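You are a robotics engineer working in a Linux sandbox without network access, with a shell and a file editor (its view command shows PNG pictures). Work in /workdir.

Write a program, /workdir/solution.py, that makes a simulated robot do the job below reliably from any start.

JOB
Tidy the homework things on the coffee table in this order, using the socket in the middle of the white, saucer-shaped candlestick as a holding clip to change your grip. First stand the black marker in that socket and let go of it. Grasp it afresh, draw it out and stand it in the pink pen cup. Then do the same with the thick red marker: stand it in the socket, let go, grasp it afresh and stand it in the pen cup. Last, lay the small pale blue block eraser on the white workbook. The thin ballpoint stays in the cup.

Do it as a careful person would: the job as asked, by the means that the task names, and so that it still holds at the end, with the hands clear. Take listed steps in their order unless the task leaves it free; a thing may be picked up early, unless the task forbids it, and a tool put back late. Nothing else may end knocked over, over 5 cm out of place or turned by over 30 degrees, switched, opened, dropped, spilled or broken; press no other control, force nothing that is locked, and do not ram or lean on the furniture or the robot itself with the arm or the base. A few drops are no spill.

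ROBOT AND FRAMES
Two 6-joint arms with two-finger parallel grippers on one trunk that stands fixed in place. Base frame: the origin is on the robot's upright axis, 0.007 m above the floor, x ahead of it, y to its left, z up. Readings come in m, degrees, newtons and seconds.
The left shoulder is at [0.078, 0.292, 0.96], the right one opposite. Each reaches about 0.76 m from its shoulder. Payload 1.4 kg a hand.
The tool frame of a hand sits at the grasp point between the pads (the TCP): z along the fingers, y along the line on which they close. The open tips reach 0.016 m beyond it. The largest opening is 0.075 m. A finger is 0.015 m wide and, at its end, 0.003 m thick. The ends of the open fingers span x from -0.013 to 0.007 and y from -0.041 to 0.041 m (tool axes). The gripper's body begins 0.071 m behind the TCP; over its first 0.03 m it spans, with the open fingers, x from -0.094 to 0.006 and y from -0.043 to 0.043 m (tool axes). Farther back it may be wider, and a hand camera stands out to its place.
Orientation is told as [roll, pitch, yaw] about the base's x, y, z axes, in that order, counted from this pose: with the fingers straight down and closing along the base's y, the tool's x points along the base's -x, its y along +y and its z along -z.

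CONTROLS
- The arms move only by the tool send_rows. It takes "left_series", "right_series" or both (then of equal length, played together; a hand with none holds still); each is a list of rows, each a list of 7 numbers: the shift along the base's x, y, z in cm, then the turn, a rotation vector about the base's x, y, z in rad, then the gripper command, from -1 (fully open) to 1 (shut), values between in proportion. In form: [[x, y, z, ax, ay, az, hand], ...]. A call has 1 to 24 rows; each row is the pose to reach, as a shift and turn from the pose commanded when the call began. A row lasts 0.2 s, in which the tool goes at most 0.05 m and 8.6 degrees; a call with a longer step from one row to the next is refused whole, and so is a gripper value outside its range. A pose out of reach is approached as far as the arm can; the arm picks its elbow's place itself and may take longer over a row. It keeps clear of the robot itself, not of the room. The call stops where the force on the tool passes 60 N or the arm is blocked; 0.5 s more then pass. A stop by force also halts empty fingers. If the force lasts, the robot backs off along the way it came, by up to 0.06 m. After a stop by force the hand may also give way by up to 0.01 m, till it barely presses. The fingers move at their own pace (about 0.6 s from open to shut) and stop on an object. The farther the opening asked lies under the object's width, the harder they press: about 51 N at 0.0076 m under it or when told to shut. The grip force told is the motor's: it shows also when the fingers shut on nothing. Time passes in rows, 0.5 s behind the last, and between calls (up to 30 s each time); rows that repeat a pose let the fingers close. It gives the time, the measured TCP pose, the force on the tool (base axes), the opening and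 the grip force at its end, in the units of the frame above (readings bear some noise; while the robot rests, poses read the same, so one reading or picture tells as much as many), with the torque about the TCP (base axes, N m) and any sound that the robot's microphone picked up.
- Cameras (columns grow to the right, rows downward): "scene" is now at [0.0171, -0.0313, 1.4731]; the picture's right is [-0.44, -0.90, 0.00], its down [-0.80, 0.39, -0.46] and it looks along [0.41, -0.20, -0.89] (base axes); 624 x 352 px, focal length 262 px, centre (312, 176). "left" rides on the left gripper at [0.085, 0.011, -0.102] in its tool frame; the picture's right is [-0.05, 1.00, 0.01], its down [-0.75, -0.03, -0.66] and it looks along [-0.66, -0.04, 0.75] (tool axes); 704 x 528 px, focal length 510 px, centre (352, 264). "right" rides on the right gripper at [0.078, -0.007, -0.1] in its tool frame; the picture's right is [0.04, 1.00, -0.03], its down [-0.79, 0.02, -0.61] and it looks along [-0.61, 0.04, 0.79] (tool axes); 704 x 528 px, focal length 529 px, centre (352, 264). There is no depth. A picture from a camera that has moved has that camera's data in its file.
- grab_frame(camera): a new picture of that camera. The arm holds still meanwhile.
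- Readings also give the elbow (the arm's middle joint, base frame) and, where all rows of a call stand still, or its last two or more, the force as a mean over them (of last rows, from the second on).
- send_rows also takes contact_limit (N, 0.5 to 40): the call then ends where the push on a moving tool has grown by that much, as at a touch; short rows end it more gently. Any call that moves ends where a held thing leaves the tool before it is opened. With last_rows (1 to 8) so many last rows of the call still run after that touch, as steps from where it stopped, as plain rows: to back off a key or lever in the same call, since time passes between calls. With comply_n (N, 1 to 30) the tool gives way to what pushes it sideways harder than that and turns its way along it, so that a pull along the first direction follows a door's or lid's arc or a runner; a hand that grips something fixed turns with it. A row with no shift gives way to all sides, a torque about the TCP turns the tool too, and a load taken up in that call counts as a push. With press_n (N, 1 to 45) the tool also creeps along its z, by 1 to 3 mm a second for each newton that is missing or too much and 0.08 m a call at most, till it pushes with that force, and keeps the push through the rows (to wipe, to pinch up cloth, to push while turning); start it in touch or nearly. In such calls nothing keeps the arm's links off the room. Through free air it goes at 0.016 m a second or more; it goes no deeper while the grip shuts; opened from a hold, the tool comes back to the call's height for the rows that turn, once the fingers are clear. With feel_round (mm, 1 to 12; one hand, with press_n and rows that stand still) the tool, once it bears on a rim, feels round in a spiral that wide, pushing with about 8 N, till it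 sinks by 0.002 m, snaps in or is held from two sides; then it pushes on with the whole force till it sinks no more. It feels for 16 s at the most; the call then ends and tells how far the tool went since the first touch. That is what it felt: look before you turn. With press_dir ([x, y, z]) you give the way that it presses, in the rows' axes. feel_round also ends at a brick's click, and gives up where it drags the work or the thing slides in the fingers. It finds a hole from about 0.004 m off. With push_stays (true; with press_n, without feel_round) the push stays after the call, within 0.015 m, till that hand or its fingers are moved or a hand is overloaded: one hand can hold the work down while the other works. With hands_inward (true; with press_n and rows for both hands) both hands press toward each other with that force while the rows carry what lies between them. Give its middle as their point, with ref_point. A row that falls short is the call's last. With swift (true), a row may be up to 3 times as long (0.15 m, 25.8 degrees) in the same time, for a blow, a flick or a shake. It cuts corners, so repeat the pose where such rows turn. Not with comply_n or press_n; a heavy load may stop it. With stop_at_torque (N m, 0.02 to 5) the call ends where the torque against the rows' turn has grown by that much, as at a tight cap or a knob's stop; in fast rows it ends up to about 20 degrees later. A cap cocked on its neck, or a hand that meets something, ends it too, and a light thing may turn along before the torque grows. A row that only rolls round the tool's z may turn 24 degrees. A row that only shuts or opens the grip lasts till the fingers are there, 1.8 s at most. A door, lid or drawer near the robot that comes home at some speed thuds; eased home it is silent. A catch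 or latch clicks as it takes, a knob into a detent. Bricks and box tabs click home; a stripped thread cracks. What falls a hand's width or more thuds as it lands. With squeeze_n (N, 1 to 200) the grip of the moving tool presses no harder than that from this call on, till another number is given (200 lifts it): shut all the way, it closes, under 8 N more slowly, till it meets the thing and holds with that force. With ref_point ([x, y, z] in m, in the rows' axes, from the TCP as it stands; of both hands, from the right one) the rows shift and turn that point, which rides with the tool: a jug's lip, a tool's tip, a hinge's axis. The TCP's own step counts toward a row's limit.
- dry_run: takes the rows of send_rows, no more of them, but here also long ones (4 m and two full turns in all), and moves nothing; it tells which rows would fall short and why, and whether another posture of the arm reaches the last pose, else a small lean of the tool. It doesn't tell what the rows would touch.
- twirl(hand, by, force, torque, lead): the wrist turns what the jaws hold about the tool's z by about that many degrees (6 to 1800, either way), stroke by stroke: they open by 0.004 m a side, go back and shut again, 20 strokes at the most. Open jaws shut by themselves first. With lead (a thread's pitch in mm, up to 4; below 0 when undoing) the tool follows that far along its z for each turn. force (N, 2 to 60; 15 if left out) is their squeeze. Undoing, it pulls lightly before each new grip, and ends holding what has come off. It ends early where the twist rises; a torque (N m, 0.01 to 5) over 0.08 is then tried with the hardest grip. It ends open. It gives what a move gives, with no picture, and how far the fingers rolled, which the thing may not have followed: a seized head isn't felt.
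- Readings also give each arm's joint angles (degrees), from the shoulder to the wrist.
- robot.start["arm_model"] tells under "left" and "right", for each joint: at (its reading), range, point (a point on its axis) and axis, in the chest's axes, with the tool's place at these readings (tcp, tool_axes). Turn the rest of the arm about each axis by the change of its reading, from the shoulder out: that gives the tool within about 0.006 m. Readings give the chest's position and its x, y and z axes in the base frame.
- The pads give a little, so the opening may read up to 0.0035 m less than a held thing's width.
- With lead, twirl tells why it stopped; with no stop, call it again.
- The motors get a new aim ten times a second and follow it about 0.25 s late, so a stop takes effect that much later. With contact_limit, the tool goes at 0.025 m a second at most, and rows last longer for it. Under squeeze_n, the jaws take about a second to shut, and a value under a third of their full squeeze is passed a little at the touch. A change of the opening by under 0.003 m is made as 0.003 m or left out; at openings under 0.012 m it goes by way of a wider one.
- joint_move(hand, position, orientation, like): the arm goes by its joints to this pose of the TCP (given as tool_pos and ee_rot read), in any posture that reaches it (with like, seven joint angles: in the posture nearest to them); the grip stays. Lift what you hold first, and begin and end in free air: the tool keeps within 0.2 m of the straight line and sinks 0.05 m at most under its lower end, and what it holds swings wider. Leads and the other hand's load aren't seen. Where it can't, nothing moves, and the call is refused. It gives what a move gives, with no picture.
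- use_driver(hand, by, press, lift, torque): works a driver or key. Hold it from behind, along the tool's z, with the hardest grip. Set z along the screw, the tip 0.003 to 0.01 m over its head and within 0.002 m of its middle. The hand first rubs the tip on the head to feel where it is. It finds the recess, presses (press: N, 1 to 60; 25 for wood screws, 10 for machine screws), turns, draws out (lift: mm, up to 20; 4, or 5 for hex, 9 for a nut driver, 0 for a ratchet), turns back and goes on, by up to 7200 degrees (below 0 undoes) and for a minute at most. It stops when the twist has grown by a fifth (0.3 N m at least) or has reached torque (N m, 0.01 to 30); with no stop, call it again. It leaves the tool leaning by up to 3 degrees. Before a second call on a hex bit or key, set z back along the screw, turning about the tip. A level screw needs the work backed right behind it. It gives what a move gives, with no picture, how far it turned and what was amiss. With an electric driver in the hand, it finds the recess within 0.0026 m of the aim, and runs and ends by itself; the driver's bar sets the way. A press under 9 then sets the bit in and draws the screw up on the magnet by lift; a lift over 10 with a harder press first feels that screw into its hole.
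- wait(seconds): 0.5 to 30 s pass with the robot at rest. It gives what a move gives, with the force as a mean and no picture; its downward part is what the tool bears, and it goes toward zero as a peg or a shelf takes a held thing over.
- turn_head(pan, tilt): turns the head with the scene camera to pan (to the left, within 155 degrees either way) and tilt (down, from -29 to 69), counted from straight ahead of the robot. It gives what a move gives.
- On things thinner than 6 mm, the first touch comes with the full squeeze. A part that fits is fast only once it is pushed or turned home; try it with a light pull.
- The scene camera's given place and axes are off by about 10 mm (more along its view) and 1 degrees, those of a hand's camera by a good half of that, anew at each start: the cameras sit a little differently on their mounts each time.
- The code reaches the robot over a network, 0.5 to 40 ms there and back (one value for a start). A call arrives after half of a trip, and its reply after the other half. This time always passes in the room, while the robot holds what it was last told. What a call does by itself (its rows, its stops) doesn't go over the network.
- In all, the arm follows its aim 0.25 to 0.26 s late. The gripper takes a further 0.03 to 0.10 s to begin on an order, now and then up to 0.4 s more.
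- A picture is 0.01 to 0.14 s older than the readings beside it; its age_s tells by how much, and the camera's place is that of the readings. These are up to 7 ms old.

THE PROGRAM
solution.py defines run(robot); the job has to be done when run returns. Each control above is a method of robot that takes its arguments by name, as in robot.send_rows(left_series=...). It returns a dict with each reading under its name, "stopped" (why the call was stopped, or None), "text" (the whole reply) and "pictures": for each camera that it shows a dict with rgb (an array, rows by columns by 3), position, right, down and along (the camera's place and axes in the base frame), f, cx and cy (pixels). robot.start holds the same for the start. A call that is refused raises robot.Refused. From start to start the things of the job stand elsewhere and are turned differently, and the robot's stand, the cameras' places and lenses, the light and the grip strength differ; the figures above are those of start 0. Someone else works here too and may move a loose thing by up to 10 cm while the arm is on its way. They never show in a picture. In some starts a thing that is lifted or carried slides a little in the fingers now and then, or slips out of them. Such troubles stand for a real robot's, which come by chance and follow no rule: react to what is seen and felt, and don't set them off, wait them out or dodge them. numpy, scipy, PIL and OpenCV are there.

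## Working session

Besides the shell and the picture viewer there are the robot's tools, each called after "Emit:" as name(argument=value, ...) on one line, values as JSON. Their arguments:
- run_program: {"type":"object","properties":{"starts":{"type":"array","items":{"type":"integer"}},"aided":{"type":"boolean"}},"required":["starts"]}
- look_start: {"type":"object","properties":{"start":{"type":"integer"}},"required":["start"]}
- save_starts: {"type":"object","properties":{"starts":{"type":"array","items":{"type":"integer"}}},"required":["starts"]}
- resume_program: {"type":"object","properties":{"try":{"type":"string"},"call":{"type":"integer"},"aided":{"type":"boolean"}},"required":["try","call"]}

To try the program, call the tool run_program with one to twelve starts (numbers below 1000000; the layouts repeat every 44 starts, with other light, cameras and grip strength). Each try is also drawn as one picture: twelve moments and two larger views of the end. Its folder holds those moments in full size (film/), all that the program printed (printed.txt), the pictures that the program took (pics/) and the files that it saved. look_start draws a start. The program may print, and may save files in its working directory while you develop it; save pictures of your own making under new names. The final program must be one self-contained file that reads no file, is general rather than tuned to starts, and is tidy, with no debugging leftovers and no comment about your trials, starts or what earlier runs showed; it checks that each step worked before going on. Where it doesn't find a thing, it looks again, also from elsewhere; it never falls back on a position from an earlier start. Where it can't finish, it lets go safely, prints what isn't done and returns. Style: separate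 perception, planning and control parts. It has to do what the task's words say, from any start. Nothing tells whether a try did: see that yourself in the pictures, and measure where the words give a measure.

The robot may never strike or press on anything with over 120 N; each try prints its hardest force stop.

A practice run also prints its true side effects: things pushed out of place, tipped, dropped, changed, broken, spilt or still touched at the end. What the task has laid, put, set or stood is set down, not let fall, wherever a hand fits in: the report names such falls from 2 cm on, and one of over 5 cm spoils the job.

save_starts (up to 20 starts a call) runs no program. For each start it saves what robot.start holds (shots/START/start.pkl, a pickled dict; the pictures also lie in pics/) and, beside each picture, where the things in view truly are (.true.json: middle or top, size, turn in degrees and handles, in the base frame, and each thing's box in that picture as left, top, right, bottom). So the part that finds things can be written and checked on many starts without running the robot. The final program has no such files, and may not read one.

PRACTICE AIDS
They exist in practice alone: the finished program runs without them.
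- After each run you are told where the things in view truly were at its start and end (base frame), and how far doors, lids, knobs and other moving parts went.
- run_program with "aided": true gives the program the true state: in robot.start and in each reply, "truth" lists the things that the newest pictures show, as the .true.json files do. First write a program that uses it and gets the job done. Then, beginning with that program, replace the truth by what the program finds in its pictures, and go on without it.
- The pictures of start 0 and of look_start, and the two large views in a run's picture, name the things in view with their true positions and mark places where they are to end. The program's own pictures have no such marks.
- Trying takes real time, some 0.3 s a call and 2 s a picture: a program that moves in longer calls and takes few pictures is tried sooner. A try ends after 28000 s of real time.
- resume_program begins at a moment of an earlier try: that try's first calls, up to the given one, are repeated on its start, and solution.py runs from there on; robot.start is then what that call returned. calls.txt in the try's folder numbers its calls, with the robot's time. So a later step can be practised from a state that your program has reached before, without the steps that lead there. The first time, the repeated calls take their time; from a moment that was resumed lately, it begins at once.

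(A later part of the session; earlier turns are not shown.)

```bash
cd /workdir/dev && wc -l parts/* && cat parts/p1_geometry.py && cat parts/p2_fit.py
```

```text
  200 parts/p1_geometry.py
  511 parts/p2_fit.py
  126 parts/p2b_pens.py
  220 parts/p3_world.py
  375 parts/p4_plan.py
  167 parts/p5_control.py
  461 parts/p6_job.py
 2060 total
"""Tidy the homework things on the coffee table.

Each marker is stood in the candlestick's socket, let go, grasped afresh and stood in the pen
cup; then the eraser is laid on the workbook.

Parts: geometry, kinematics, perception, planning, control, and the job itself.
Lengths are in metres, angles in radians, poses are 4x4 matrices; most functions also take stacks.
"""
import copy
import functools
import itertools

import cv2
import numpy as np
from scipy import ndimage
from scipy.spatial import KDTree
from scipy.spatial.transform import Rotation

# ======================================================================================
# Geometry
# ======================================================================================

X, Y, Z = np.eye(3)
DEG = np.pi / 180
LEVEL = np.array([1.0, 1.0, 0.0])


def norm(v):
    return np.linalg.norm(v, axis=-1)


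def dot(a, b):
    return (a * b).sum(-1)


def unit(v):
    return v / np.maximum(norm(v), 1e-12)[..., None]


def times(amount, direction):
    return np.asarray(amount, float)[..., None] * direction


def heading(angle):
    return times(np.cos(angle), X) + times(np.sin(angle), Y)


def frame(rotation, origin):
    rotation, origin = np.asarray(rotation), np.asarray(origin)
    pose = np.zeros(np.broadcast_shapes(rotation.shape[:-2], origin.shape[:-1]) + (4, 4))
    pose[..., :3, :3], pose[..., :3, 3], pose[..., 3, 3] = rotation, origin, 1
    return pose


def shift(offset):
    return frame(np.eye(3), offset)


def turn(vector):
    vector = np.array(vector, float)
    rotation = Rotation.from_rotvec(vector.reshape(-1, 3)).as_matrix()
    return frame(rotation.reshape(vector.shape + (3,)), np.zeros(3))


def turn_of(pose):
    return Rotation.from_matrix(pose[..., :3, :3]).as_rotvec()


def swing(a, b):
    """The shortest turn that takes direction a to direction b."""
    normal = np.cross(a, b)
    return turn(times(np.arctan2(norm(normal), dot(a, b)), unit(normal)))


def nudge(twist):
    return shift(twist[..., :3]) @ turn(twist[..., 3:])


def origin(pose):
    return pose[..., :3, 3]


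def axis(pose, index):
    return pose[..., :3, index]


def inverse(pose):
    rotation = np.swapaxes(pose[..., :3, :3], -1, -2)
    return frame(rotation, -dot(rotation, origin(pose)[..., None, :]))


def place(pose, points):
    return points @ np.swapaxes(pose[..., :3, :3], -1, -2) + origin(pose)[..., None, :]


def segment_distance(points, a, b):
    offset, length = points - a, norm(b - a)
    along = offset @ unit(b - a)
    nearest = np.clip(along, 0, length)
    return np.sqrt(abs(np.einsum('...i,...i', offset, offset) + nearest * (nearest - 2 * along)))


def disc(radius, step):
    """Level points that fill a circle."""
    ticks = np.arange(-int(radius / step), int(radius / step) + 1) * step
    points = np.stack(grid(ticks, ticks, 0), -1)
    return points[norm(points) <= radius]


def grid(*values):
    """Every combination of the given values, as one flat array for each."""
    return [v.ravel() for v in np.meshgrid(*values, indexing='ij')]


# ======================================================================================
# Kinematics. Joints: azimuth, shoulder, elbow, wrist pitch, wrist yaw, roll.
# ======================================================================================

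SIDES = {'left': 1, 'right': -1}
ARM_ROOT = np.array([0.06, 0.30, 0.96])
SHOULDER, UPPER_ARM, FOREARM, WRIST = 0.02, 0.264, 0.2522, 0.074
TCP = np.array([0.044, 0.0, 0.1663])
STAND_EDGE_X, STAND_Z = 0.16, 0.88
FULLY_OPEN = 0.075

MASSES, HAND_MIDDLE = (0, 1.2, 0.7, 0.4, 0, 1.0), np.array([-0.035, 0, -0.1])
USUAL_MOMENTS = np.array([1, 1.2, 0.5, 0.17, 0.066, 0.009])
BEND = np.array([0, 4, 4, 9, 5, 2]) / 1000
PLAY = np.array([0, 0, 0.5, 2, 2, 0]) / 1000
BACKLASH = np.array([2.2, 0.6, 0, 0, 0, 0]) / 1000
ROOT_LEAN = -0.016


class Linkage:
    """The geometry of one arm, whose root stands off its nominal pose by an error."""

    def __init__(self, side, error=np.eye(4)):
        self.side, self.root = side, shift(ARM_ROOT * [1, SIDES[side], 1]) @ error

    def frames(self, q):
        """The poses of shoulder, elbow, wrist, flange and tool."""
        q = np.moveaxis(np.asarray(q), -1, 0)
        shoulder = self.root @ turn(times(q[0], Z)) @ shift(SHOULDER * X)
        elbow = shoulder @ turn(times(q[1], Y)) @ shift(UPPER_ARM * Z)
        wrist = elbow @ turn(times(q[2], Y)) @ shift(FOREARM * Z)
        flange = wrist @ turn(times(q[3], Y)) @ shift(WRIST * Z)
        tool = flange @ turn(times(q[4], -X)) @ turn(times(q[5], Z)) @ shift(TCP)
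        return shoulder, elbow, wrist, flange, tool

    def tool(self, q):
        return self.frames(q)[-1]

    def joints(self, tool):
        """Joint angles for a tool pose; beyond the reach the elbow comes out straight."""
        tool = inverse(self.root) @ tool
        x, z, flange = axis(tool, 0), axis(tool, 2), origin(tool @ shift(-TCP))
        azimuth = np.arctan2(flange[..., 1], flange[..., 0])
        ahead, aside = heading(azimuth), heading(azimuth + np.pi / 2)
        pitch = np.arctan2(dot(z, ahead), z[..., 2]) % (2 * np.pi)
        out = dot(flange, ahead) - SHOULDER - WRIST * np.sin(pitch)
        up = flange[..., 2] - WRIST * np.cos(pitch)
        bend = (out ** 2 + up ** 2 - UPPER_ARM ** 2 - FOREARM ** 2) / (2 * UPPER_ARM * FOREARM)
        elbow = np.arccos(np.clip(bend, -1, 1))
        shoulder = np.arctan2(out, up) - np.arctan2(FOREARM * np.sin(elbow),
                                                    UPPER_ARM + FOREARM * np.cos(elbow))
        across = unit(aside - times(dot(aside, z), z))
        roll = np.arctan2(dot(x, across), dot(x, np.cross(across, z)))
        yaw = np.arcsin(np.clip(dot(z, aside), -1, 1))
        return np.stack([azimuth, shoulder, elbow, pitch - shoulder - elbow, yaw, roll], -1)

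    def margin(self, q):
        """Roughly how far the tool can still go before a joint ends or the arm meets the stand."""
        azimuth, shoulder, elbow, pitch, yaw, roll = np.moveaxis(q, -1, 0)
        inward = -SIDES[self.side] * azimuth / DEG
        lowest = np.interp(inward, [48, 55, 60, 65, 70, 85], [118, 109, 105, 103, 99, 60]) * DEG
        margins = [(UPPER_ARM + FOREARM) * (1 - np.cos(elbow / 2)) - 0.002 - 0.03 * (elbow <= 0),
                   0.25 * (lowest - shoulder), 0.25 * (125 * DEG - elbow),
                   0.25 * (100 * DEG - abs(azimuth)), 0.25 * (shoulder + 5 * DEG),
                   0.15 * (88 * DEG - abs(pitch - 13.8 * DEG)),
                   0.15 * (80 * DEG - abs(yaw)), 0.12 * (119 * DEG - abs(roll))]
        for part in np.linspace(0, 1, 6):
            reach = part * FOREARM
            out = SHOULDER + UPPER_ARM * np.sin(shoulder) + reach * np.sin(shoulder + elbow)
            up = UPPER_ARM * np.cos(shoulder) + reach * np.cos(shoulder + elbow)
            before = np.maximum(ARM_ROOT[0] + out * np.cos(azimuth) - STAND_EDGE_X, 0)
            beside = np.maximum(abs(ARM_ROOT[2] + up - STAND_Z) - 0.013, 0)
            margins.append(np.hypot(before, beside) - 0.030 - 0.014 * part)
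        return np.min(margins, 0)

    def droop(self, q):
        """How far the joints bend and drop through their play under the arm's own weight."""
        shoulder, elbow, wrist, flange, tool = self.frames(q)
        points = [origin(f) for f in (shoulder, elbow, wrist, flange, flange, tool @ shift(HAND_MIDDLE))]
        hinges = [axis(elbow, 1)] * 3 + [-axis(flange, 0), axis(tool, 2)]
        moments = [0 * shoulder[..., 0, 0]]
        for i, hinge in enumerate(hinges):
            lever = sum(mass * (point - points[i]) for mass, point in zip(MASSES[i:], points[i:]))
            moments.append(dot(np.cross(lever, -Z), hinge))
        loads = np.stack(moments, -1) / USUAL_MOMENTS
        return BEND * loads + PLAY * np.tanh(loads / 0.08)


# ======================================================================================
# Perception, 1: what is estimated
# ======================================================================================

class Unknown:
    """Numbers that are estimated, with a prior belief that they are near zero."""

    def __init__(self, *sigma):
        self.sigma = np.maximum(sigma, 1e-7)
        self.value = np.zeros(len(sigma))


def lathe(*profile):
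    """Corner points of a convex solid of revolution about z, from (radius, height) pairs."""
    ring = heading(np.linspace(0, 2 * np.pi, 36, endpoint=False))
    return np.vstack([radius * ring + height * Z for radius, height in profile])


def block(length, width, height):
    return np.array(list(itertools.product((-.5, .5), (-.5, .5), (0, 1)))) * [length, width, height]


class Kind:
    """What a thing looks like: its convex shape, the cue that shows its edge, its colour test."""

    def __init__(self, name, corners, cue, colour, size_sigma=(0.005, 0.005), yaw_step=180):
        self.name, self.corners, self.cue, self.colour = name, corners, cue, colour
        self.size = Unknown(*size_sigma)
        self.size_axes = [0, 1, 2] if len(size_sigma) == 3 else [0, 0, 1]
        self.yaws = np.arange(0, 180, yaw_step) * DEG
        self.rest = np.eye(4)

    def sized(self, points):
        return points * (1 + self.size.value[..., None, self.size_axes])

    def extent(self):
        return np.ptp(self.sized(self.corners), axis=0)


class Pen(Kind):
    """A pen's z runs from its middle to its cap; at rest it lies along x."""

    def __init__(self, name, length, radius, cue, colour):
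        stations, radii = np.array([-0.5, 0.22, 0.5]) * length, np.array([0.92, 1, 0.62]) * radius
        super().__init__(name, lathe(*zip(radii, stations)), cue, colour, (0.03, 0.003), yaw_step=1.5)
        self.length, self.radius = length, radius
        self.rest = shift(radius * Z) @ turn(np.pi / 2 * Y)
        z = np.linspace(-0.485, 0.485, 40).reshape(4, 1, 10) * length
        y = np.where(z < stations[1], 0.93 * radius, np.interp(z, stations, radii)) * [[1], [-1]]
        self.flanks = (times(y, Y) + times(z, Z)).reshape(8, 10, 3)
        arc = heading(np.linspace(-40, 40, 7) * DEG)
        self.marks = radii[:, None, None] * arc + times(stations, Z)[:, None]


def whitish(r, g, b):
    return np.min([r, g, b], 0) > np.maximum(45, 0.6 * np.max([r, g, b], 0))


def reddish(r, g, b):
    return r > 1.15 * g + 10


def pale_blue(r, g, b):
    return (b > 50) & (b > 0.98 * r) & (g > 0.98 * r)


def greyish(r, g, b):
    return (r < 1.15 * g + 8) & (b < 1.4 * g + 8) & (g < 170)


def any_colour(r, g, b):
    return r >= 0


CANDLESTICK = Kind('candlestick', lathe((0.0584, 0.009)), 'white', whitish)
SOCKET = Kind('socket', place(shift(0.033 * Z) @ turn(-0.19 * Y), lathe((0.011, 0))), 'dark', any_colour)
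CUP = Kind('pen cup', lathe((0.0355, 0.0515), (0.0431, 0.125)), 'red', reddish)
WORKBOOK = Kind('workbook', block(0.297, 0.21, 0.014), 'white', whitish, (0.01, 0.01, 0.01), 1.5)
ERASER = Kind('eraser', block(0.060, 0.0225, 0.026), 'blue', pale_blue, (0.06, 0.07, 0.07), 6)
BLACK = Pen('black marker', 0.215, 0.0075, 'bluish', greyish)
RED = Pen('red marker', 0.185, 0.0075, 'red', reddish)
BALLPOINT = Pen('ballpoint', 0.175, 0.004, 'dark', any_colour)

SOCKET_FLOOR, SOCKET_TOP = 0.005, 0.035
CUP_FLOOR, CUP_TOP, CUP_FLOOR_RADIUS, CUP_TOP_RADIUS = 0.004, 0.125, 0.0215, 0.040


class Table:
    """The table top; its height is measured, starting from that of a usual coffee table."""

    def __init__(self):
        self.error = Unknown(0.04)

    def height(self):
        return 0.43 + self.error.value[..., 0]

    def pose(self, view=None):
        return shift(times(self.height(), Z))

    def unknowns(self):
        return [self.error]


class InHand:
    """The carrier of whatever rides with the hand that takes the picture."""

    def pose(self, view):
        return view.tool()

    def unknowns(self):
        return []


class Body:
    """A thing whose pose on its carrier is known up to an error that is estimated."""

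    def __init__(self, kind, carrier, guess, sigma):
        self.kind, self.carrier, self.guess, self.error = kind, carrier, guess, Unknown(*sigma)
        self.cue, self.score = kind.cue, 0.0
        self.mark_share = 0.15 if isinstance(carrier, Body) else 0.5

    def local(self):
        return self.guess @ nudge(self.error.value)

    def pose(self, view=None):
        return self.carrier.pose(view) @ self.local()

    def position(self):
        return origin(self.pose())

    def corners(self):
        return place(self.pose(), self.kind.sized(self.kind.corners))

    def in_camera(self, view, points):
        return place(inverse(view.camera()) @ self.pose(view), self.kind.sized(points))

    def unknowns(self):
        return [self.error, self.kind.size, *self.carrier.unknowns()]

    def silhouette(self, pixels):
        """Indices of the corners along the outline, given the corners' pixels."""
        hull = cv2.convexHull(pixels.astype(np.float32), returnPoints=False)[:, 0]
        return np.r_[hull, hull[0]]


class Held(Body):
    """A thing between the pads: it can slide along them and turn about their line."""

    def __init__(self, kind, held):
        self.pivot = frame(held[:3, :3], 0.006 * Z)
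        sigma = [0.0012, 0.0005, 0.0025, 0.7 * DEG, 1 * DEG, 0]
        super().__init__(kind, InHand(), inverse(self.pivot) @ held, sigma)

    def local(self):
        return self.pivot @ nudge(self.error.value) @ self.guess

    def grip(self):
        """The tool's pose in the frame at a pen's lower end."""
        return shift(self.kind.length / 2 * Z) @ inverse(self.local())


class Finger(Body):
    """A finger's outline as the hand's own camera sees it: outer edge, tip, inner edge."""

    EDGE = np.array([(6.1, 20.9, -47), (5.9, 7, -13.2), (5.4, 2.7, 13.7), (5, 1.3, 15),
                     (3.8, 0.1, 14.6), (-4.3, -0.6, 12.6), (-19.6, 0.2, -0.2), (-45, 2, -28)]) / 1000

    def __init__(self, sign, opening):
        edge = (self.EDGE + opening / 2 * Y) * [1, sign, 1]
        super().__init__(Kind('finger', edge, 'steady', any_colour), InHand(), np.eye(4), np.zeros(6))

    def silhouette(self, pixels):
        return np.arange(len(pixels))


# ======================================================================================
# Perception, 2: pictures, and the fitting of outlines to their edges
# ======================================================================================

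# Each cue turns a picture into one in which a thing is lighter than its ground,
# scaled so that a faint edge has a slope of about 1: (function of r, g, b; blur in pixels).
CUES = {
    'white': (lambda r, g, b: np.minimum(g, b) / 7, 0.7),
    'red': (lambda r, g, b: (r - g) / 5, 0.7),
    'blue': (lambda r, g, b: (1.6 * b - 0.6 * r) / 6, 0.7),
    'bluish': (lambda r, g, b: np.log((b + 15) / (r + 15)) / 0.007, 1.2),
    'blue on white': (lambda r, g, b: np.log((b + 15) / (r + 15)) / 0.02, 0.9),
    'dark': (lambda r, g, b: -np.log(r + g + 2 * b + 80) / 0.05, 0.7),
}
CUE_ON_PAPER = {'blue': 'blue on white', 'bluish': 'dark', 'red': 'red'}


def sample(image, pixels, mode=cv2.INTER_LINEAR):
    where = np.clip(pixels, -9999, 9999).astype(np.float32).reshape(len(pixels), -1, 2)
    return cv2.remap(image, where, None, mode).reshape(pixels.shape[:-1] + image.shape[2:])


def slopes_of(image):
    return np.dstack([cv2.Sobel(image, -1, 1, 0), cv2.Sobel(image, -1, 0, 1)]) / 8


def edge_strength(across, along):
    """The slope across an outline, as far as the picture's edge runs the outline's way."""
    return np.maximum(across - 1.5 * abs(along), 0)


def saturate(strength):
    return strength / (strength + 1)


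class View:
    """One picture; subclasses know where its camera was."""

    def __init__(self, picture):
        self.rgb, self.focal = picture['rgb'], picture['f']
        self.centre = np.array([picture['cx'], picture['cy']]) - 0.5
        axes = Rotation.from_matrix(np.transpose([picture[k] for k in ('right', 'down', 'along')]))
        self.told = frame(axes.as_matrix(), picture['position'])
        self.free = np.pad(np.ones(np.subtract(self.rgb.shape[:2], 4), np.uint8), 2)
        self.known_edges = []

    def pixels(self, points):
        return points[..., :2] / np.maximum(points[..., 2:], 0.01) * self.focal + self.centre

    def project(self, points):
        return self.pixels(place(inverse(self.camera()), points))

    def rays(self, pixels):
        """Directions in the camera's axes."""
        return unit(np.concatenate([(pixels - self.centre) / self.focal, 0 * pixels[..., :1] + 1], -1))

    def on_level(self, pixels, height):
        camera = self.camera()
        rays = self.rays(pixels) @ camera[:3, :3].T
        return origin(camera) + times((height - camera[2, 3]) / np.minimum(rays[..., 2], -0.05), rays)

    def shows(self, pixels):
        return sample(self.free, pixels, cv2.INTER_NEAREST) > 0

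    def cue(self, name):
        """The cue's picture and its slopes."""
        function, blur = CUES[name]
        image = cv2.GaussianBlur(function(*cv2.split(self.rgb.astype(np.float32))), (0, 0), blur)
        return image, slopes_of(image)

    @functools.lru_cache(maxsize=8)
    def colours(self):
        """Lightness and two hues, and their slopes along the rows and along the columns."""
        r, g, b = cv2.split(np.log(self.rgb.astype(np.float32) + 18))
        parts = ((r + g + b) / 0.11, 0.6), ((r - g) / 0.05, 1.0), ((b - r) / 0.02, 1.2)
        image = np.dstack([cv2.GaussianBlur(part, (0, 0), blur) for part, blur in parts])
        return image, [np.ascontiguousarray(slopes) for slopes in np.dsplit(slopes_of(image), 2)]

    def duplicate(self):
        """The same view with a mask of its own."""
        view = copy.copy(self)
        view.free = self.free.copy()
        return view

    def hide(self, pixels, margin):
        polygon = [np.clip(pixels, -9999, 9999).round().astype(np.int32)]
        cv2.fillPoly(self.free, polygon, 0)
        cv2.polylines(self.free, polygon, True, 0, 2 * margin)


class SceneView(View):
    def __init__(self, picture, mount_error):
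        super().__init__(picture)
        self.mount_error, self.slack = mount_error, Unknown(*[0.003] * 3, *[0.2 * DEG] * 3)

    def camera(self):
        return self.told @ nudge(self.mount_error.value + self.slack.value)

    def unknowns(self):
        return [self.mount_error, self.slack]


class Calibration:
    """How an arm's root, its joints and its camera's mount differ from what the robot tells."""

    def __init__(self, side):
        self.nominal, self.done = Linkage(side), False
        self.root_error = Unknown(0.009, 0.003, 0.003, 0.003, 0.006, 0.003)
        self.joint_error = Unknown(*np.array([1, 1.3, 2.2, 3.5, 2, 3]) * DEG)
        self.mount_error = Unknown(0.006, 0.006, 0.012, *[0.6 * DEG] * 3)

    def linkage(self):
        return Linkage(self.nominal.side, nudge(self.root_error.value) @ turn(ROOT_LEAN * Y))

    def unknowns(self):
        return [self.root_error, self.joint_error, self.mount_error]


class HandView(View):
    def __init__(self, picture, calibration, told_joints, backlash, opening):
        super().__init__(picture)
        self.calibration, self.opening = calibration, opening
        self.joints = told_joints + backlash + calibration.nominal.droop(told_joints)
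        self.told_mount = inverse(calibration.nominal.tool(told_joints)) @ self.told
        self.slack = Unknown(*[0.06 * DEG] * 6)

    def tool(self):
        error = self.calibration.joint_error.value + self.slack.value
        return self.calibration.linkage().tool(self.joints + error)

    def mount(self):
        return self.told_mount @ nudge(self.calibration.mount_error.value)

    def camera(self):
        return self.tool() @ self.mount()

    def unknowns(self):
        return self.calibration.unknowns() + [self.slack]

    def hide_hand(self, margin=3):
        """Mask the hand and nothing else."""
        self.free = np.pad(np.ones(np.subtract(self.rgb.shape[:2], 4), np.uint8), 2)
        base = np.array([(-0.075, 0.002, -0.06), (0.006, 0, -0.08), (0.006, 0.028, -0.07)])
        finger = np.vstack([Finger.EDGE, base]) + (self.opening / 2 + 0.001 * (margin == 0)) * Y
        body = np.array([(6, -70, -67), (6, 70, -67), (6, 70, -120), (6, -70, -120)]) / 1000
        for part in (finger, finger * [1, -1, 1], body):
            self.hide(self.pixels(place(inverse(self.mount()), part)), margin)


class Outline:
    """Points on a body's silhouette in one view, and the picture's edges that match them."""

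    def __init__(self, body, view):
        self.body, self.view = body, view
        corners = body.kind.corners
        seen = body.in_camera(view, corners)
        pixels = view.pixels(seen)
        order = body.silhouette(pixels)
        sides = np.diff(pixels[order], axis=0)
        way = np.r_[0, np.cumsum(norm(np.diff(seen[order], axis=0)))]
        count = int(np.clip(norm(sides).sum() / 2.5, 32, 200))
        at = np.interp((np.arange(count) + 0.5) / count * way[-1], way, np.arange(len(way)))
        side, part = at.astype(int), (at % 1)[:, None]
        a, b = order[side], order[side + 1]
        self.points = corners[a] + part * (corners[b] - corners[a])
        self.pixels = view.pixels(seen[a] + part * (seen[b] - seen[a]))
        self.normals = unit(sides[side, ::-1] * [1, -1])
        self.visible = view.shows(self.pixels)
        self.weights = np.zeros(count)

    def strength(self, pixels):
        """How strong an edge like the outline's the picture has at these pixels."""
        cue = self.body.cue
        slope = sample(self.view.cue(cue)[1], pixels)
        across, along = (ndimage.uniform_filter1d(dot(slope, direction), 3, mode='wrap')
                         for direction in (-self.normals, self.normals[:, ::-1] * [1, -1]))
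        return edge_strength(abs(across) if cue == 'steady' else across, along) * self.view.shows(pixels)

    def support(self, faint=1.0):
        """From 0 to 1, how well each point lies on an edge, with the unknowns as they are now."""
        return saturate(self.strength(self.view.pixels(self.body.in_camera(self.view, self.points))) / faint)

    def match(self, reach):
        """Move each point along its normal to the best edge within reach."""
        steps = np.linspace(-reach, reach, 25)
        strength = self.strength(self.pixels + steps[:, None, None] * self.normals)
        best = (np.sqrt(strength) * (1 - 0.25 * (steps[:, None] / reach) ** 2)).argmax(0)
        self.pixels = self.pixels + times(steps[best], self.normals)
        self.weights = saturate(strength.T[np.arange(len(best)), best]) * self.visible
        return self

    def score(self, reach=1.0):
        """From 0 to 1, how much of the visible outline, on all its sides, lies on edges."""
        if self.visible.mean() < 0.15:
            return 0.0
        steps = np.linspace(-reach, reach, 2 * int(np.ceil(reach)) + 1)
        support = saturate(self.strength(self.pixels + steps[:, None, None] * self.normals).max(0))
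        support, normals = support[self.visible], self.normals[self.visible]
        lopsided = norm((support - support.mean()) @ normals) / len(support)
        return (support.mean() - 0.7 * lopsided) * min(1, 0.6 + 0.6 * self.visible.mean())

    def has_its_colour(self):
        seen = self.pixels[self.visible]
        if len(seen) < 5:
            return False
        inside = 0.65 * seen + 0.35 * seen.mean(0)
        colours = sample(self.view.rgb, inside).astype(float)
        return self.body.kind.colour(*colours.T).mean() > 0.4

    def misfit(self):
        return dot(self.view.pixels(self.body.in_camera(self.view, self.points)) - self.pixels,
                   self.normals)

    def unknowns(self):
        return self.body.unknowns() + self.view.unknowns()


def linearise(function, unknowns, step=1e-6):
    """The function's value and its slopes, from one call on a stack of changed unknowns."""
    values = [u.value for u in unknowns]
    count = sum(map(len, values))
    changes = np.split(step * np.eye(count + 1, count, -1), np.cumsum([len(v) for v in values]), 1)
    for u, change in zip(unknowns, changes):
        u.value = u.value + change
    result = function()
    for u, value in zip(unknowns, values):
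        u.value = value
    return result[0], (result[1:] - result[0]) / step


def adjust(outlines, unknowns, tolerance, rounds=2):
    """Robust least squares: change the unknowns so that the outlines lie on their edges."""
    ends = np.cumsum([len(u.value) for u in unknowns])
    columns = {u: np.arange(end - len(u.value), end) for u, end in zip(unknowns, ends)}
    sigma = np.concatenate([u.sigma for u in unknowns])
    for _ in range(rounds):
        matrix = np.eye(len(sigma))
        pull = -np.concatenate([u.value for u in unknowns]) / sigma
        for outline in outlines:
            used = [u for u in outline.unknowns() if u in columns]
            misfit, slopes = linearise(outline.misfit, used)
            index = np.concatenate([columns[u] for u in used])
            slopes = slopes * sigma[index, None]
            weights = 0.2 * outline.weights / (1 + (misfit / tolerance) ** 2) ** 2
            matrix[np.ix_(index, index)] += (slopes * weights) @ slopes.T
            pull[index] -= (slopes * weights) @ misfit
        step = np.linalg.solve(matrix, pull) * sigma
        for u in unknowns:
            u.value = u.value + step[columns[u]]


def fit(bodies, views, unknowns, reaches=(6, 4, 2.5, 2)):
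    """Pull the bodies' outlines onto the pictures' edges; gives the matched outlines."""
    for reach in reaches:
        outlines = [Outline(body, view).match(reach) for body in bodies for view in views]
        adjust(outlines, unknowns, reach)
    for outline in outlines:
        outline.weights = outline.weights / (1 + (outline.misfit() / 1.5) ** 2) ** 2
    return outlines


def best_fit(bodies, views, least):
    """Fit each of these guesses to the views; gives the one that fits best, if well enough."""
    best = None
    for body in bodies:
        fit([body], views, [body.error])
        outlines = [Outline(body, view) for view in views]
        body.score = np.mean([o.score() * o.has_its_colour() for o in outlines])
        if body.score > least:
            best, least = body, body.score
    return best


def fit_fingers(views):
    """Find the camera's mount from the open fingers, the only edges that all views share."""
    doubled = 0
    for view in views:
        slope = view.cue('dark')[1] @ [1, 1j]
        doubled = doubled + slope ** 2 / (abs(slope) ** 2 + 0.3) / len(views)
    slope = 12 * np.sqrt(doubled) * abs(doubled) ** 1.5
    steady = np.dstack([slope.real, slope.imag]).astype(np.float32)
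    view = views[0].duplicate()
    view.cue = lambda name: (None, steady)
    fingers = [Finger(sign, view.opening) for sign in (1, -1)]
    error = view.calibration.mount_error
    outlines = [Outline(finger, view) for finger in fingers]
    across = np.arange(-0.016, 0.0161, 0.0008)
    trials = []
    for depth in np.arange(-0.03, 0.031, 0.003):
        error.value = np.stack(grid(across, across, depth, 0, 0, 0), -1)
        support = sum(outline.support().mean(-1) for outline in outlines)
        trials.append((support.max(), tuple(error.value[support.argmax()])))
    error.value = np.array(max(trials)[1])
    return fit(fingers, [view], [error], reaches=(5, 4, 3, 2, 2))


def sweep(view, make, centre, radius, count):
    """The best few places and turns on the table for an outline, as bodies made by `make`."""
    first = make(centre, 0.0)
    corners = first.corners()
    level, reach = corners[:, 2].mean(), norm(np.ptp(corners, axis=0))
    centre = np.r_[centre[:2], level]
    cell = max(0.0016, 0.7 * norm(centre - origin(view.camera())) / view.focal)
    inner, border = int(radius / cell), int(0.6 * reach / cell)
    ticks = np.arange(-inner - border, inner + border + 1) * cell
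    pixels = view.project(centre + times(ticks[None, :], X) + times(ticks[:, None], Y))
    slope = slopes_of(sample(view.cue(first.cue)[0], pixels))
    free = cv2.erode(view.shows(pixels).astype(np.float32), np.ones((3, 3)))
    edges = []
    for c, s, _ in heading(np.arange(24) * 15 * DEG).tolist():
        strength = edge_strength(-c * slope[..., 0] - s * slope[..., 1], s * slope[..., 0] - c * slope[..., 1])
        edges.append(saturate(strength) * free)
    size = 2 * inner + 1
    scores = []
    for yaw in first.kind.yaws:
        spots = view.on_level(Outline(make(centre, yaw), view).pixels, level) - centre
        normals = np.cross(Z, np.roll(spots, -1, 0) - np.roll(spots, 1, 0))
        bins = np.round(np.arctan2(normals[:, 1], normals[:, 0]) / (15 * DEG)).astype(int) % 24
        halves = (spots @ heading(yaw + np.pi / 2) > 0).astype(int)
        cells = np.clip(np.round(spots / cell).astype(int) + border, 0, 2 * border)
        support, seen = np.zeros((2, 2, size, size), np.float32)
        for i in np.linspace(0, len(spots) - 1, 48).astype(int):
            window = np.s_[cells[i, 1]:cells[i, 1] + size, cells[i, 0]:cells[i, 0] + size]
            support[halves[i]] += edges[bins[i]][window]
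            seen[halves[i]] += free[window]
        support /= seen + 8
        scores.append(support[0] * support[1])
    scores = np.array(scores)
    top = scores.max(0)
    rows, columns = np.nonzero((top == ndimage.maximum_filter(top, 9)) & (top > 0.02))
    order = np.argsort(-top[rows, columns])[:count]
    return [make(centre + cell * np.array([c - inner, r - inner, 0]), first.kind.yaws[scores[:, r, c].argmax()])
            for r, c in zip(rows[order], columns[order])]
```

```bash
cd /workdir/dev && cat parts/p2b_pens.py
```

```text
# ======================================================================================
# Perception, 3: pens. They are glossy and mirror their surroundings, so they are known by
# their edges alone, whichever side is lighter: both flanks, both ends and the cap's groove.
# ======================================================================================

def facing_pose(body, view):
    """A pen's pose in the camera's axes, spun so that its x points toward the camera."""
    pose = inverse(view.camera()) @ body.pose(view)
    middle, along = origin(pose), axis(pose, 2)
    front = unit(times(dot(middle, along), along) - middle)
    return frame(np.stack([front, np.cross(along, front), along], -1), middle)


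def broadside(facing):
    """How much a view of a pen counts: nothing from its end, fully from a little aside."""
    return np.clip(-6 * dot(unit(origin(facing)), axis(facing, 0)) - 0.3, 0, 1)


def pen_contrast(body, views):
    """How a pen stands out from both its sides: a rough measure that bears a few millimetres' error."""
    z, y = grid(np.linspace(-0.4, 0.45, 10) * body.kind.length, np.array([-1.5, -0.5, 0.5, 1.5]) * body.kind.radius)
    total = 0
    for view in views:
        facing = facing_pose(body, view)
        pixels = view.pixels(place(facing, times(y, Y) + times(z, Z))).reshape(-1, 10, 4, 2)
        left, inner, right = norm(np.diff(sample(view.colours()[0], pixels), axis=2)).T
        contrast = np.maximum(np.minimum(left, right) - 0.3 * inner, 0) * view.shows(pixels.mean(2)).T
        total = total + (0.5 + 0.5 * broadside(facing)) * np.sqrt(saturate(contrast / 4).mean(0))
    return total


def pen_edges(body, view):
    """How clearly the picture shows each piece of the flanks, and each of the three marks."""
    facing = facing_pose(body, view)
    middle, along = origin(facing), axis(facing, 2)
    way = unit(view.pixels(middle + 0.001 * along) - view.pixels(middle))[..., None, None, :]
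    marks = body.kind.marks
    hidden_face = marks[:, :1, 2] * (dot(middle, along)[..., None, None] + marks[:, :1, 2]) > 0
    marks = np.where((hidden_face | [[False], [True], [False]])[..., None], marks, marks * [-1, 1, 1])

    def clearness(groups, normal, play):
        points = place(facing[..., None, :, :], groups)
        pixels = view.pixels(points)
        shown = view.shows(pixels)
        share = (shown / np.maximum(shown.sum(-1, keepdims=True), 5)).astype(np.float32)[..., None, :]
        play = np.clip(0.00045 * view.focal / points[..., 2:].mean(-2, keepdims=True), play, 2.2)
        best = 0
        for step, weight in ((-play, 0.75), (0, 1), (play, 0.75)):
            slopes = [share @ sample(s, pixels + step * normal) for s in view.colours()[1]]
            slope = np.stack(slopes, -1)[..., 0, :, :]
            across, aslant = norm(dot(slope, normal)), norm(dot(slope, normal[..., ::-1] * [1, -1]))
            best = np.maximum(best, weight * (across - aslant))
        return np.where(shown.mean(-1) > 0.35, saturate(best / 1.5), np.nan)

    return clearness(body.kind.flanks, way[..., ::-1] * [1, -1], 0.9), clearness(marks, way, 1.5)


def pen_likeness(body, views):
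    """From 0 to 1, how much the pictures look like the pen at its present pose."""
    total = weights = 0
    for view in views:
        weight = broadside(facing_pose(body, view))
        flanks, marks = (np.log((0.12 + np.nan_to_num(clear, nan=0.25)) / 0.37).mean(-1)
                         for clear in pen_edges(body, view))
        total = total + weight * (flanks + body.mark_share * (marks - flanks))
        weights = weights + weight
    return 0.37 * np.exp(total / np.maximum(weights, 0.6 * len(views))) - 0.12


def cap_colour(body, views):
    """The share of the pen's upper part that has its colour, in the view where that is least."""
    spine = np.outer(np.linspace(0.15, 0.47, 9) * body.kind.length, Z)
    shares = []
    for view in views:
        pixels = view.pixels(body.in_camera(view, spine))
        coloured = body.kind.colour(*np.moveaxis(sample(view.rgb, pixels).astype(float), -1, 0))
        shares.append(np.where(view.shows(pixels), coloured, 0.6).mean(-1))
    return np.min(shares, 0)


def climb(body, views, *searches):
    """Move a pen to where it looks most alike; a search maps its errors' indices to (span, step)."""
    for search in searches:
        offsets = [[0.0]] * 6
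        for index, (span, step) in search.items():
            offsets[index] = np.arange(-span, span + step / 2, step)
        trials = body.error.value + np.stack(grid(*offsets), -1)
        body.error.value = trials
        likeness = pen_likeness(body, views)
        best = (likeness - 0.02 * np.log1p(norm(trials / body.error.sigma) ** 2)).argmax()
        body.error.value, body.score = trials[best], likeness[best]
    return body


def most_alike(bodies, least):
    return max([body for body in bodies if body.score > least], key=lambda body: body.score, default=None)


# A pen's errors: shifts along its x (down, as it lies), y (aside) and z, and turns about x and y.
SINK, ASIDE, SLIDE, VEER, PITCH = range(5)
ACROSS = {ASIDE: (0.009, 0.0006), VEER: (3 * DEG, 0.5 * DEG)}
ACROSS_FINELY = {ASIDE: (0.0015, 0.00025), VEER: (1.25 * DEG, 0.25 * DEG)}
LENGTHWISE = {SLIDE: (0.09, 0.001)}
SHIFT_FINELY = {SINK: (0.002, 0.001), ASIDE: (0.001, 0.0005), SLIDE: (0.004, 0.0005)}
PITCH_FINELY = {SINK: (0.003, 0.0005), PITCH: (2 * DEG, 0.25 * DEG)}
SETTLED = {PITCH: (1.2 * DEG, 0.2 * DEG), SLIDE: (0.003, 0.001)}
IN_THE_FINGERS = {PITCH: (16 * DEG, 0.4 * DEG), SLIDE: (0.05, 0.0008)}


def measure_held(load, views):
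    """How a pen sits in the fingers: as it was grasped, unless it is plainly seen to have slid."""
    views = [view.duplicate() for view in views]
    for view in views:
        view.hide_hand(margin=0)
        for edge in view.known_edges:
            cv2.polylines(view.free, [edge.round().astype(np.int32)], True, 0, 7)
    steady = climb(Held(load.kind, load.local()), views, ACROSS_FINELY, SETTLED, ACROSS_FINELY)
    slid = climb(Held(load.kind, load.local()), views,
                 ACROSS_FINELY, IN_THE_FINGERS, ACROSS_FINELY, PITCH_FINELY, SHIFT_FINELY)
    return slid if slid.score > steady.score + 0.08 and lower_end_clearness(slid, views) > 0.4 else steady


def lower_end_clearness(body, views):
    return max(np.nan_to_num(pen_edges(body, view)[1][0]) for view in views)
```

```bash
cd /workdir/dev && cat parts/p3_world.py
```

```text
# ======================================================================================
# Perception, 4: where the things are
# ======================================================================================

UNSURE_LIFTS = (-0.05, -0.025, 0.0, 0.025, 0.05)


def pen_ends(pose, pen):
    """The plain end and the cap end."""
    return place(pose, np.outer([-0.5, 0.5], pen.length * Z))


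def footing(body):
    """The level frame under a resting thing."""
    pose = body.pose() @ inverse(body.kind.rest)
    return shift(origin(pose)) @ turn(np.arctan2(pose[1, 0], pose[0, 0]) * Z)


class World:
    """The things' places and the cameras' errors, adjusted together over all sightings."""

    def __init__(self):
        self.table = Table()
        self.things = {}
        self.sightings = []
        self.supported, self.last_place = [], {}
        self.scene_mount = Unknown(0.01, 0.01, 0.015, *[1 * DEG] * 3)

    def on_workbook(self, points):
        if WORKBOOK not in self.things:
            return False
        offsets = place(inverse(footing(self.things[WORKBOOK])), np.atleast_2d(points))
        return bool(np.all(abs(offsets[:, :2]) < WORKBOOK.extent()[:2] / 2))

    def resting(self, kind, position, yaw, play, lift=0.0):
        """A thing that rests on the table or the workbook; play is how far its height may seem off."""
        on_paper = kind in (BLACK, RED, ERASER) and self.on_workbook(position)
        lift = lift + on_paper * WORKBOOK.extent()[2]
        guess = shift(position * LEVEL + lift * Z) @ turn(yaw * Z) @ kind.rest
        if isinstance(kind, Pen):
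            sigma = [play, 0.03, 0.03, 0.2, 0.7 * DEG, 0]
        else:
            sigma = [0.03, 0.03, play, 3 * play, 3 * play, 0.2 * (len(kind.yaws) > 1)]
        body = Body(kind, self.table, guess, sigma)
        if on_paper:
            body.cue = CUE_ON_PAPER[kind.cue]
        return body

    def detect(self, view, kind, centre, radius, lifts=(0.0,), least=0.45):
        """Search the table round a point for a resting thing, in one picture."""
        play = 0.02 if lifts is UNSURE_LIFTS else 0.005
        guesses = []
        for lift in lifts:
            guesses += sweep(view, lambda at, yaw: self.resting(kind, at, yaw, play, lift),
                             centre, radius, 5 if len(lifts) == 1 else 2)
        return best_fit(guesses, [view], least)

    def detect_pen(self, view, pen, centre, radius, least=0.48):
        """Search the table round a point for a lying marker, in one picture."""
        guesses = sweep(view, lambda at, yaw: self.resting(pen, at, yaw, 0.003), centre, radius, 10)
        found = []
        for base in map(footing, guesses + [self.things[pen]] if pen in self.things else guesses):
            for flip in (0, np.pi):
                body = self.resting(pen, origin(base), turn_of(base)[2] + flip, 0.003)
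                found.append(climb(body, [view], ACROSS_FINELY, LENGTHWISE, ACROSS, LENGTHWISE,
                                   ACROSS_FINELY, SHIFT_FINELY))
        found = [body for body in found if Outline(body, view).has_its_colour()]
        return most_alike(found, least)

    def track_pen(self, view, pen):
        """Refine a marker's place sideways from a picture of a part of it; tells whether it is there."""
        known = self.things[pen]
        body = Body(pen, known.carrier, known.local(), [0.002, 0.002, 0.003, DEG, DEG, 0])
        towards = place(inverse(body.pose()), origin(view.camera())[None])[0]
        if known.carrier is not self.table:
            body.guess = body.guess @ turn(np.arctan2(towards[1], towards[0]) * Z)
        climb(body, [view], ACROSS, {SLIDE: (0.012, 0.0006)}, ACROSS_FINELY)
        flanks, marks = pen_edges(body, view)
        body.error.value[SLIDE] = 0
        there = np.nansum(flanks) > 0.45 * max(2, np.isfinite(flanks).sum()) and not np.all(marks < 0.25)
        if there and Outline(body, view).has_its_colour():
            self.things[pen] = body
        return self.things[pen] is body

    def detect_socket(self, view, known, radius):
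        """Find the candlestick near a known place by its hole, where little else of it shows."""
        x, y, _ = origin(view.camera()) - known.position()
        facing = shift(origin(known.local())) @ turn(np.arctan2(y, x) * Z)
        found = Body(CANDLESTICK, self.table, facing, [radius / 2, radius / 2, 0, 0, 0, 0])
        parts = [found, Body(SOCKET, found, np.eye(4), np.zeros(6))]
        outlines = [Outline(part, view) for part in parts]
        offsets = np.linspace(-radius, radius, 41)
        found.error.value = np.stack(grid(offsets, offsets, 0, 0, 0, 0), -1)
        support = sum(outline.support(3).mean(-1) for outline in outlines)
        found.error.value = found.error.value[(support - 4 * norm(found.error.value)).argmax()]
        fit(parts, [view], [found.error], reaches=(3, 2, 2))
        rim, hole = (Outline(part, view) for part in parts)
        view.known_edges.append(hole.pixels)
        return found if max(rim.score(), hole.score()) > 0.5 else None

    def put(self, kind, base):
        """Believe from now on that a thing rests at this footing, whatever was sighted before."""
        self.things[kind] = self.resting(kind, origin(base), turn_of(base)[2], 0.001)
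        for pen in self.pens_in(kind):
            pen.carrier = self.things[kind]

    def sighted(self, found, view, same_within=0.01):
        """Take in a detection; gives how far the thing is from where it was believed to be."""
        kind, known = found.kind, self.things.get(found.kind)
        gap = ground_gap(found, known) if known else np.inf
        self.last_place[kind] = found.position()
        if isinstance(kind, Pen):
            self.things[kind] = found
            return gap
        if gap > same_within:
            self.put(kind, footing(found))
        elif len(kind.yaws) > 1 and dot(axis(footing(found), 0), axis(footing(known), 0)) < 0:
            found = reverse(found)
        outline, = fit([found], [view], [found.error], reaches=(2.5, 2))
        outline.body = self.things[kind]
        outline.weights *= 1.0 if kind is CANDLESTICK else 0.4
        self.sightings.append(outline)
        return gap

    def refine(self):
        """Adjust everything to all sightings, and drop those that don't agree with the rest."""
        while self.sightings:
            unknowns = list(dict.fromkeys(u for s in self.sightings for u in s.unknowns()))
            adjust(self.sightings, unknowns, tolerance=1000, rounds=3)
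            errors = [np.average(s.misfit() ** 2, weights=s.weights + 1e-9) for s in self.sightings]
            if max(errors) < 2.5 ** 2:
                return
            del self.sightings[np.argmax(errors)]

    def standing(self, pen, holder, foot, lean):
        """A pen that stands in a holder, with its lower end at foot (holder's axes)."""
        guess = shift(foot + lean * pen.length / 2) @ swing(Z, lean)
        sigma = [0.004, 0.004, 0.0015, 2.5 * DEG, 2.5 * DEG, 0]
        return Body(pen, self.things[holder], guess, sigma)

    def detect_standing(self, views, pen, holder, least=None):
        """Find how a pen stands in the socket or in the cup."""
        if holder is CANDLESTICK:
            leans = disc(0.36, 0.01)
            feet, leans = SOCKET_FLOOR * Z - 0.013 * leans, unit(Z + leans)
        else:
            feet, tops = (disc(radius - pen.radius + 0.003, 0.003) for radius in (CUP_FLOOR_RADIUS, CUP_TOP_RADIUS))
            if pen is BALLPOINT:
                tops = (CUP_TOP_RADIUS - pen.radius) * heading(np.arange(0, 360, 3) * DEG)
            foot, top = grid(range(len(feet)), range(len(tops)))
            feet, leans = feet[foot] + CUP_FLOOR * Z, unit(tops[top] - feet[foot] + (CUP_TOP - CUP_FLOOR) * Z)
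        trials = self.standing(pen, holder, feet, leans)
        promise = pen_contrast(trials, views) * (cap_colour(trials, views) > 0.3)
        short_list = np.argsort(-promise)[:1000]
        feet, leans = feet[short_list], leans[short_list]
        promise = promise[short_list] * pen_likeness(self.standing(pen, holder, feet, leans), views)
        found = []
        for _ in range(6):
            best = promise.argmax()
            found.append(climb(self.standing(pen, holder, feet[best], leans[best]), views,
                               *[PITCH_FINELY, ACROSS_FINELY, SHIFT_FINELY] * 2))
            promise[norm(leans - leans[best]) < 0.04] = 0
        found = [body for body in found if cap_colour(body, views) > 0.3]
        return most_alike(found, 0.33 + 0.4 / len(views) if least is None else least)

    def sight_standing(self, views, pen, holder):
        """Update the pens believed to be in a holder, and this one; gives those that are seen."""
        views, seen = [view.duplicate() for view in views], []
        for kind in (BLACK, RED, BALLPOINT):
            found = (kind is pen or self.holder_of(kind) is holder) and self.detect_standing(views, kind, holder)
            if found:
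                self.things[kind] = found
                seen.append(kind)
                for view in views:
                    view.hide(Outline(found, view).pixels, margin=2)
        return seen

    def holder_of(self, kind):
        return getattr(getattr(self.things.get(kind), 'carrier', None), 'kind', None)

    def pens_in(self, holder):
        return [body for kind, body in self.things.items() if self.holder_of(kind) is holder]

    def capsules(self, without=()):
        """The things as obstacles: (one end, other end, radius)."""
        found = []
        for kind, body in self.things.items():
            pose = body.pose()
            if kind in without:
                continue
            if isinstance(kind, Pen):
                found.append((*pen_ends(pose, kind), kind.radius))
            elif kind is CUP:
                found.append((*place(pose, np.outer([0.03, 0.1], Z)), 0.046))
                if BALLPOINT not in self.things:
                    found.append((*place(pose, np.outer([0.13, 0.13], Z)), 0.068))
            elif kind is CANDLESTICK:
                found.append((*place(pose, np.outer([-0.05, -0.05], Z)), 0.09))
            elif kind is ERASER:
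                found.append((*place(pose, np.outer([-0.022, 0.022], X) + 0.013 * Z), 0.018))
            else:
                for y in np.linspace(-0.093, 0.093, 7):
                    found.append((*place(pose, np.outer([-0.138, 0.138], X) + y * Y), 0.017))
        return found


def reverse(body):
    """The same resting thing, turned end for end."""
    rest = body.kind.rest
    guess = body.local() @ inverse(rest) @ turn(np.pi * Z) @ rest
    return Body(body.kind, body.carrier, guess, body.error.sigma)


def ground_gap(a, b):
    """How far apart two estimates of a resting thing are; along a pen it counts less."""
    change = inverse(footing(b)) @ footing(a)
    weights = [0.4, 1, 0] if isinstance(a.kind, Pen) else LEVEL
    return norm(origin(change) * weights) + 0.3 * a.kind.extent().max() * abs(change[1, 0])
```

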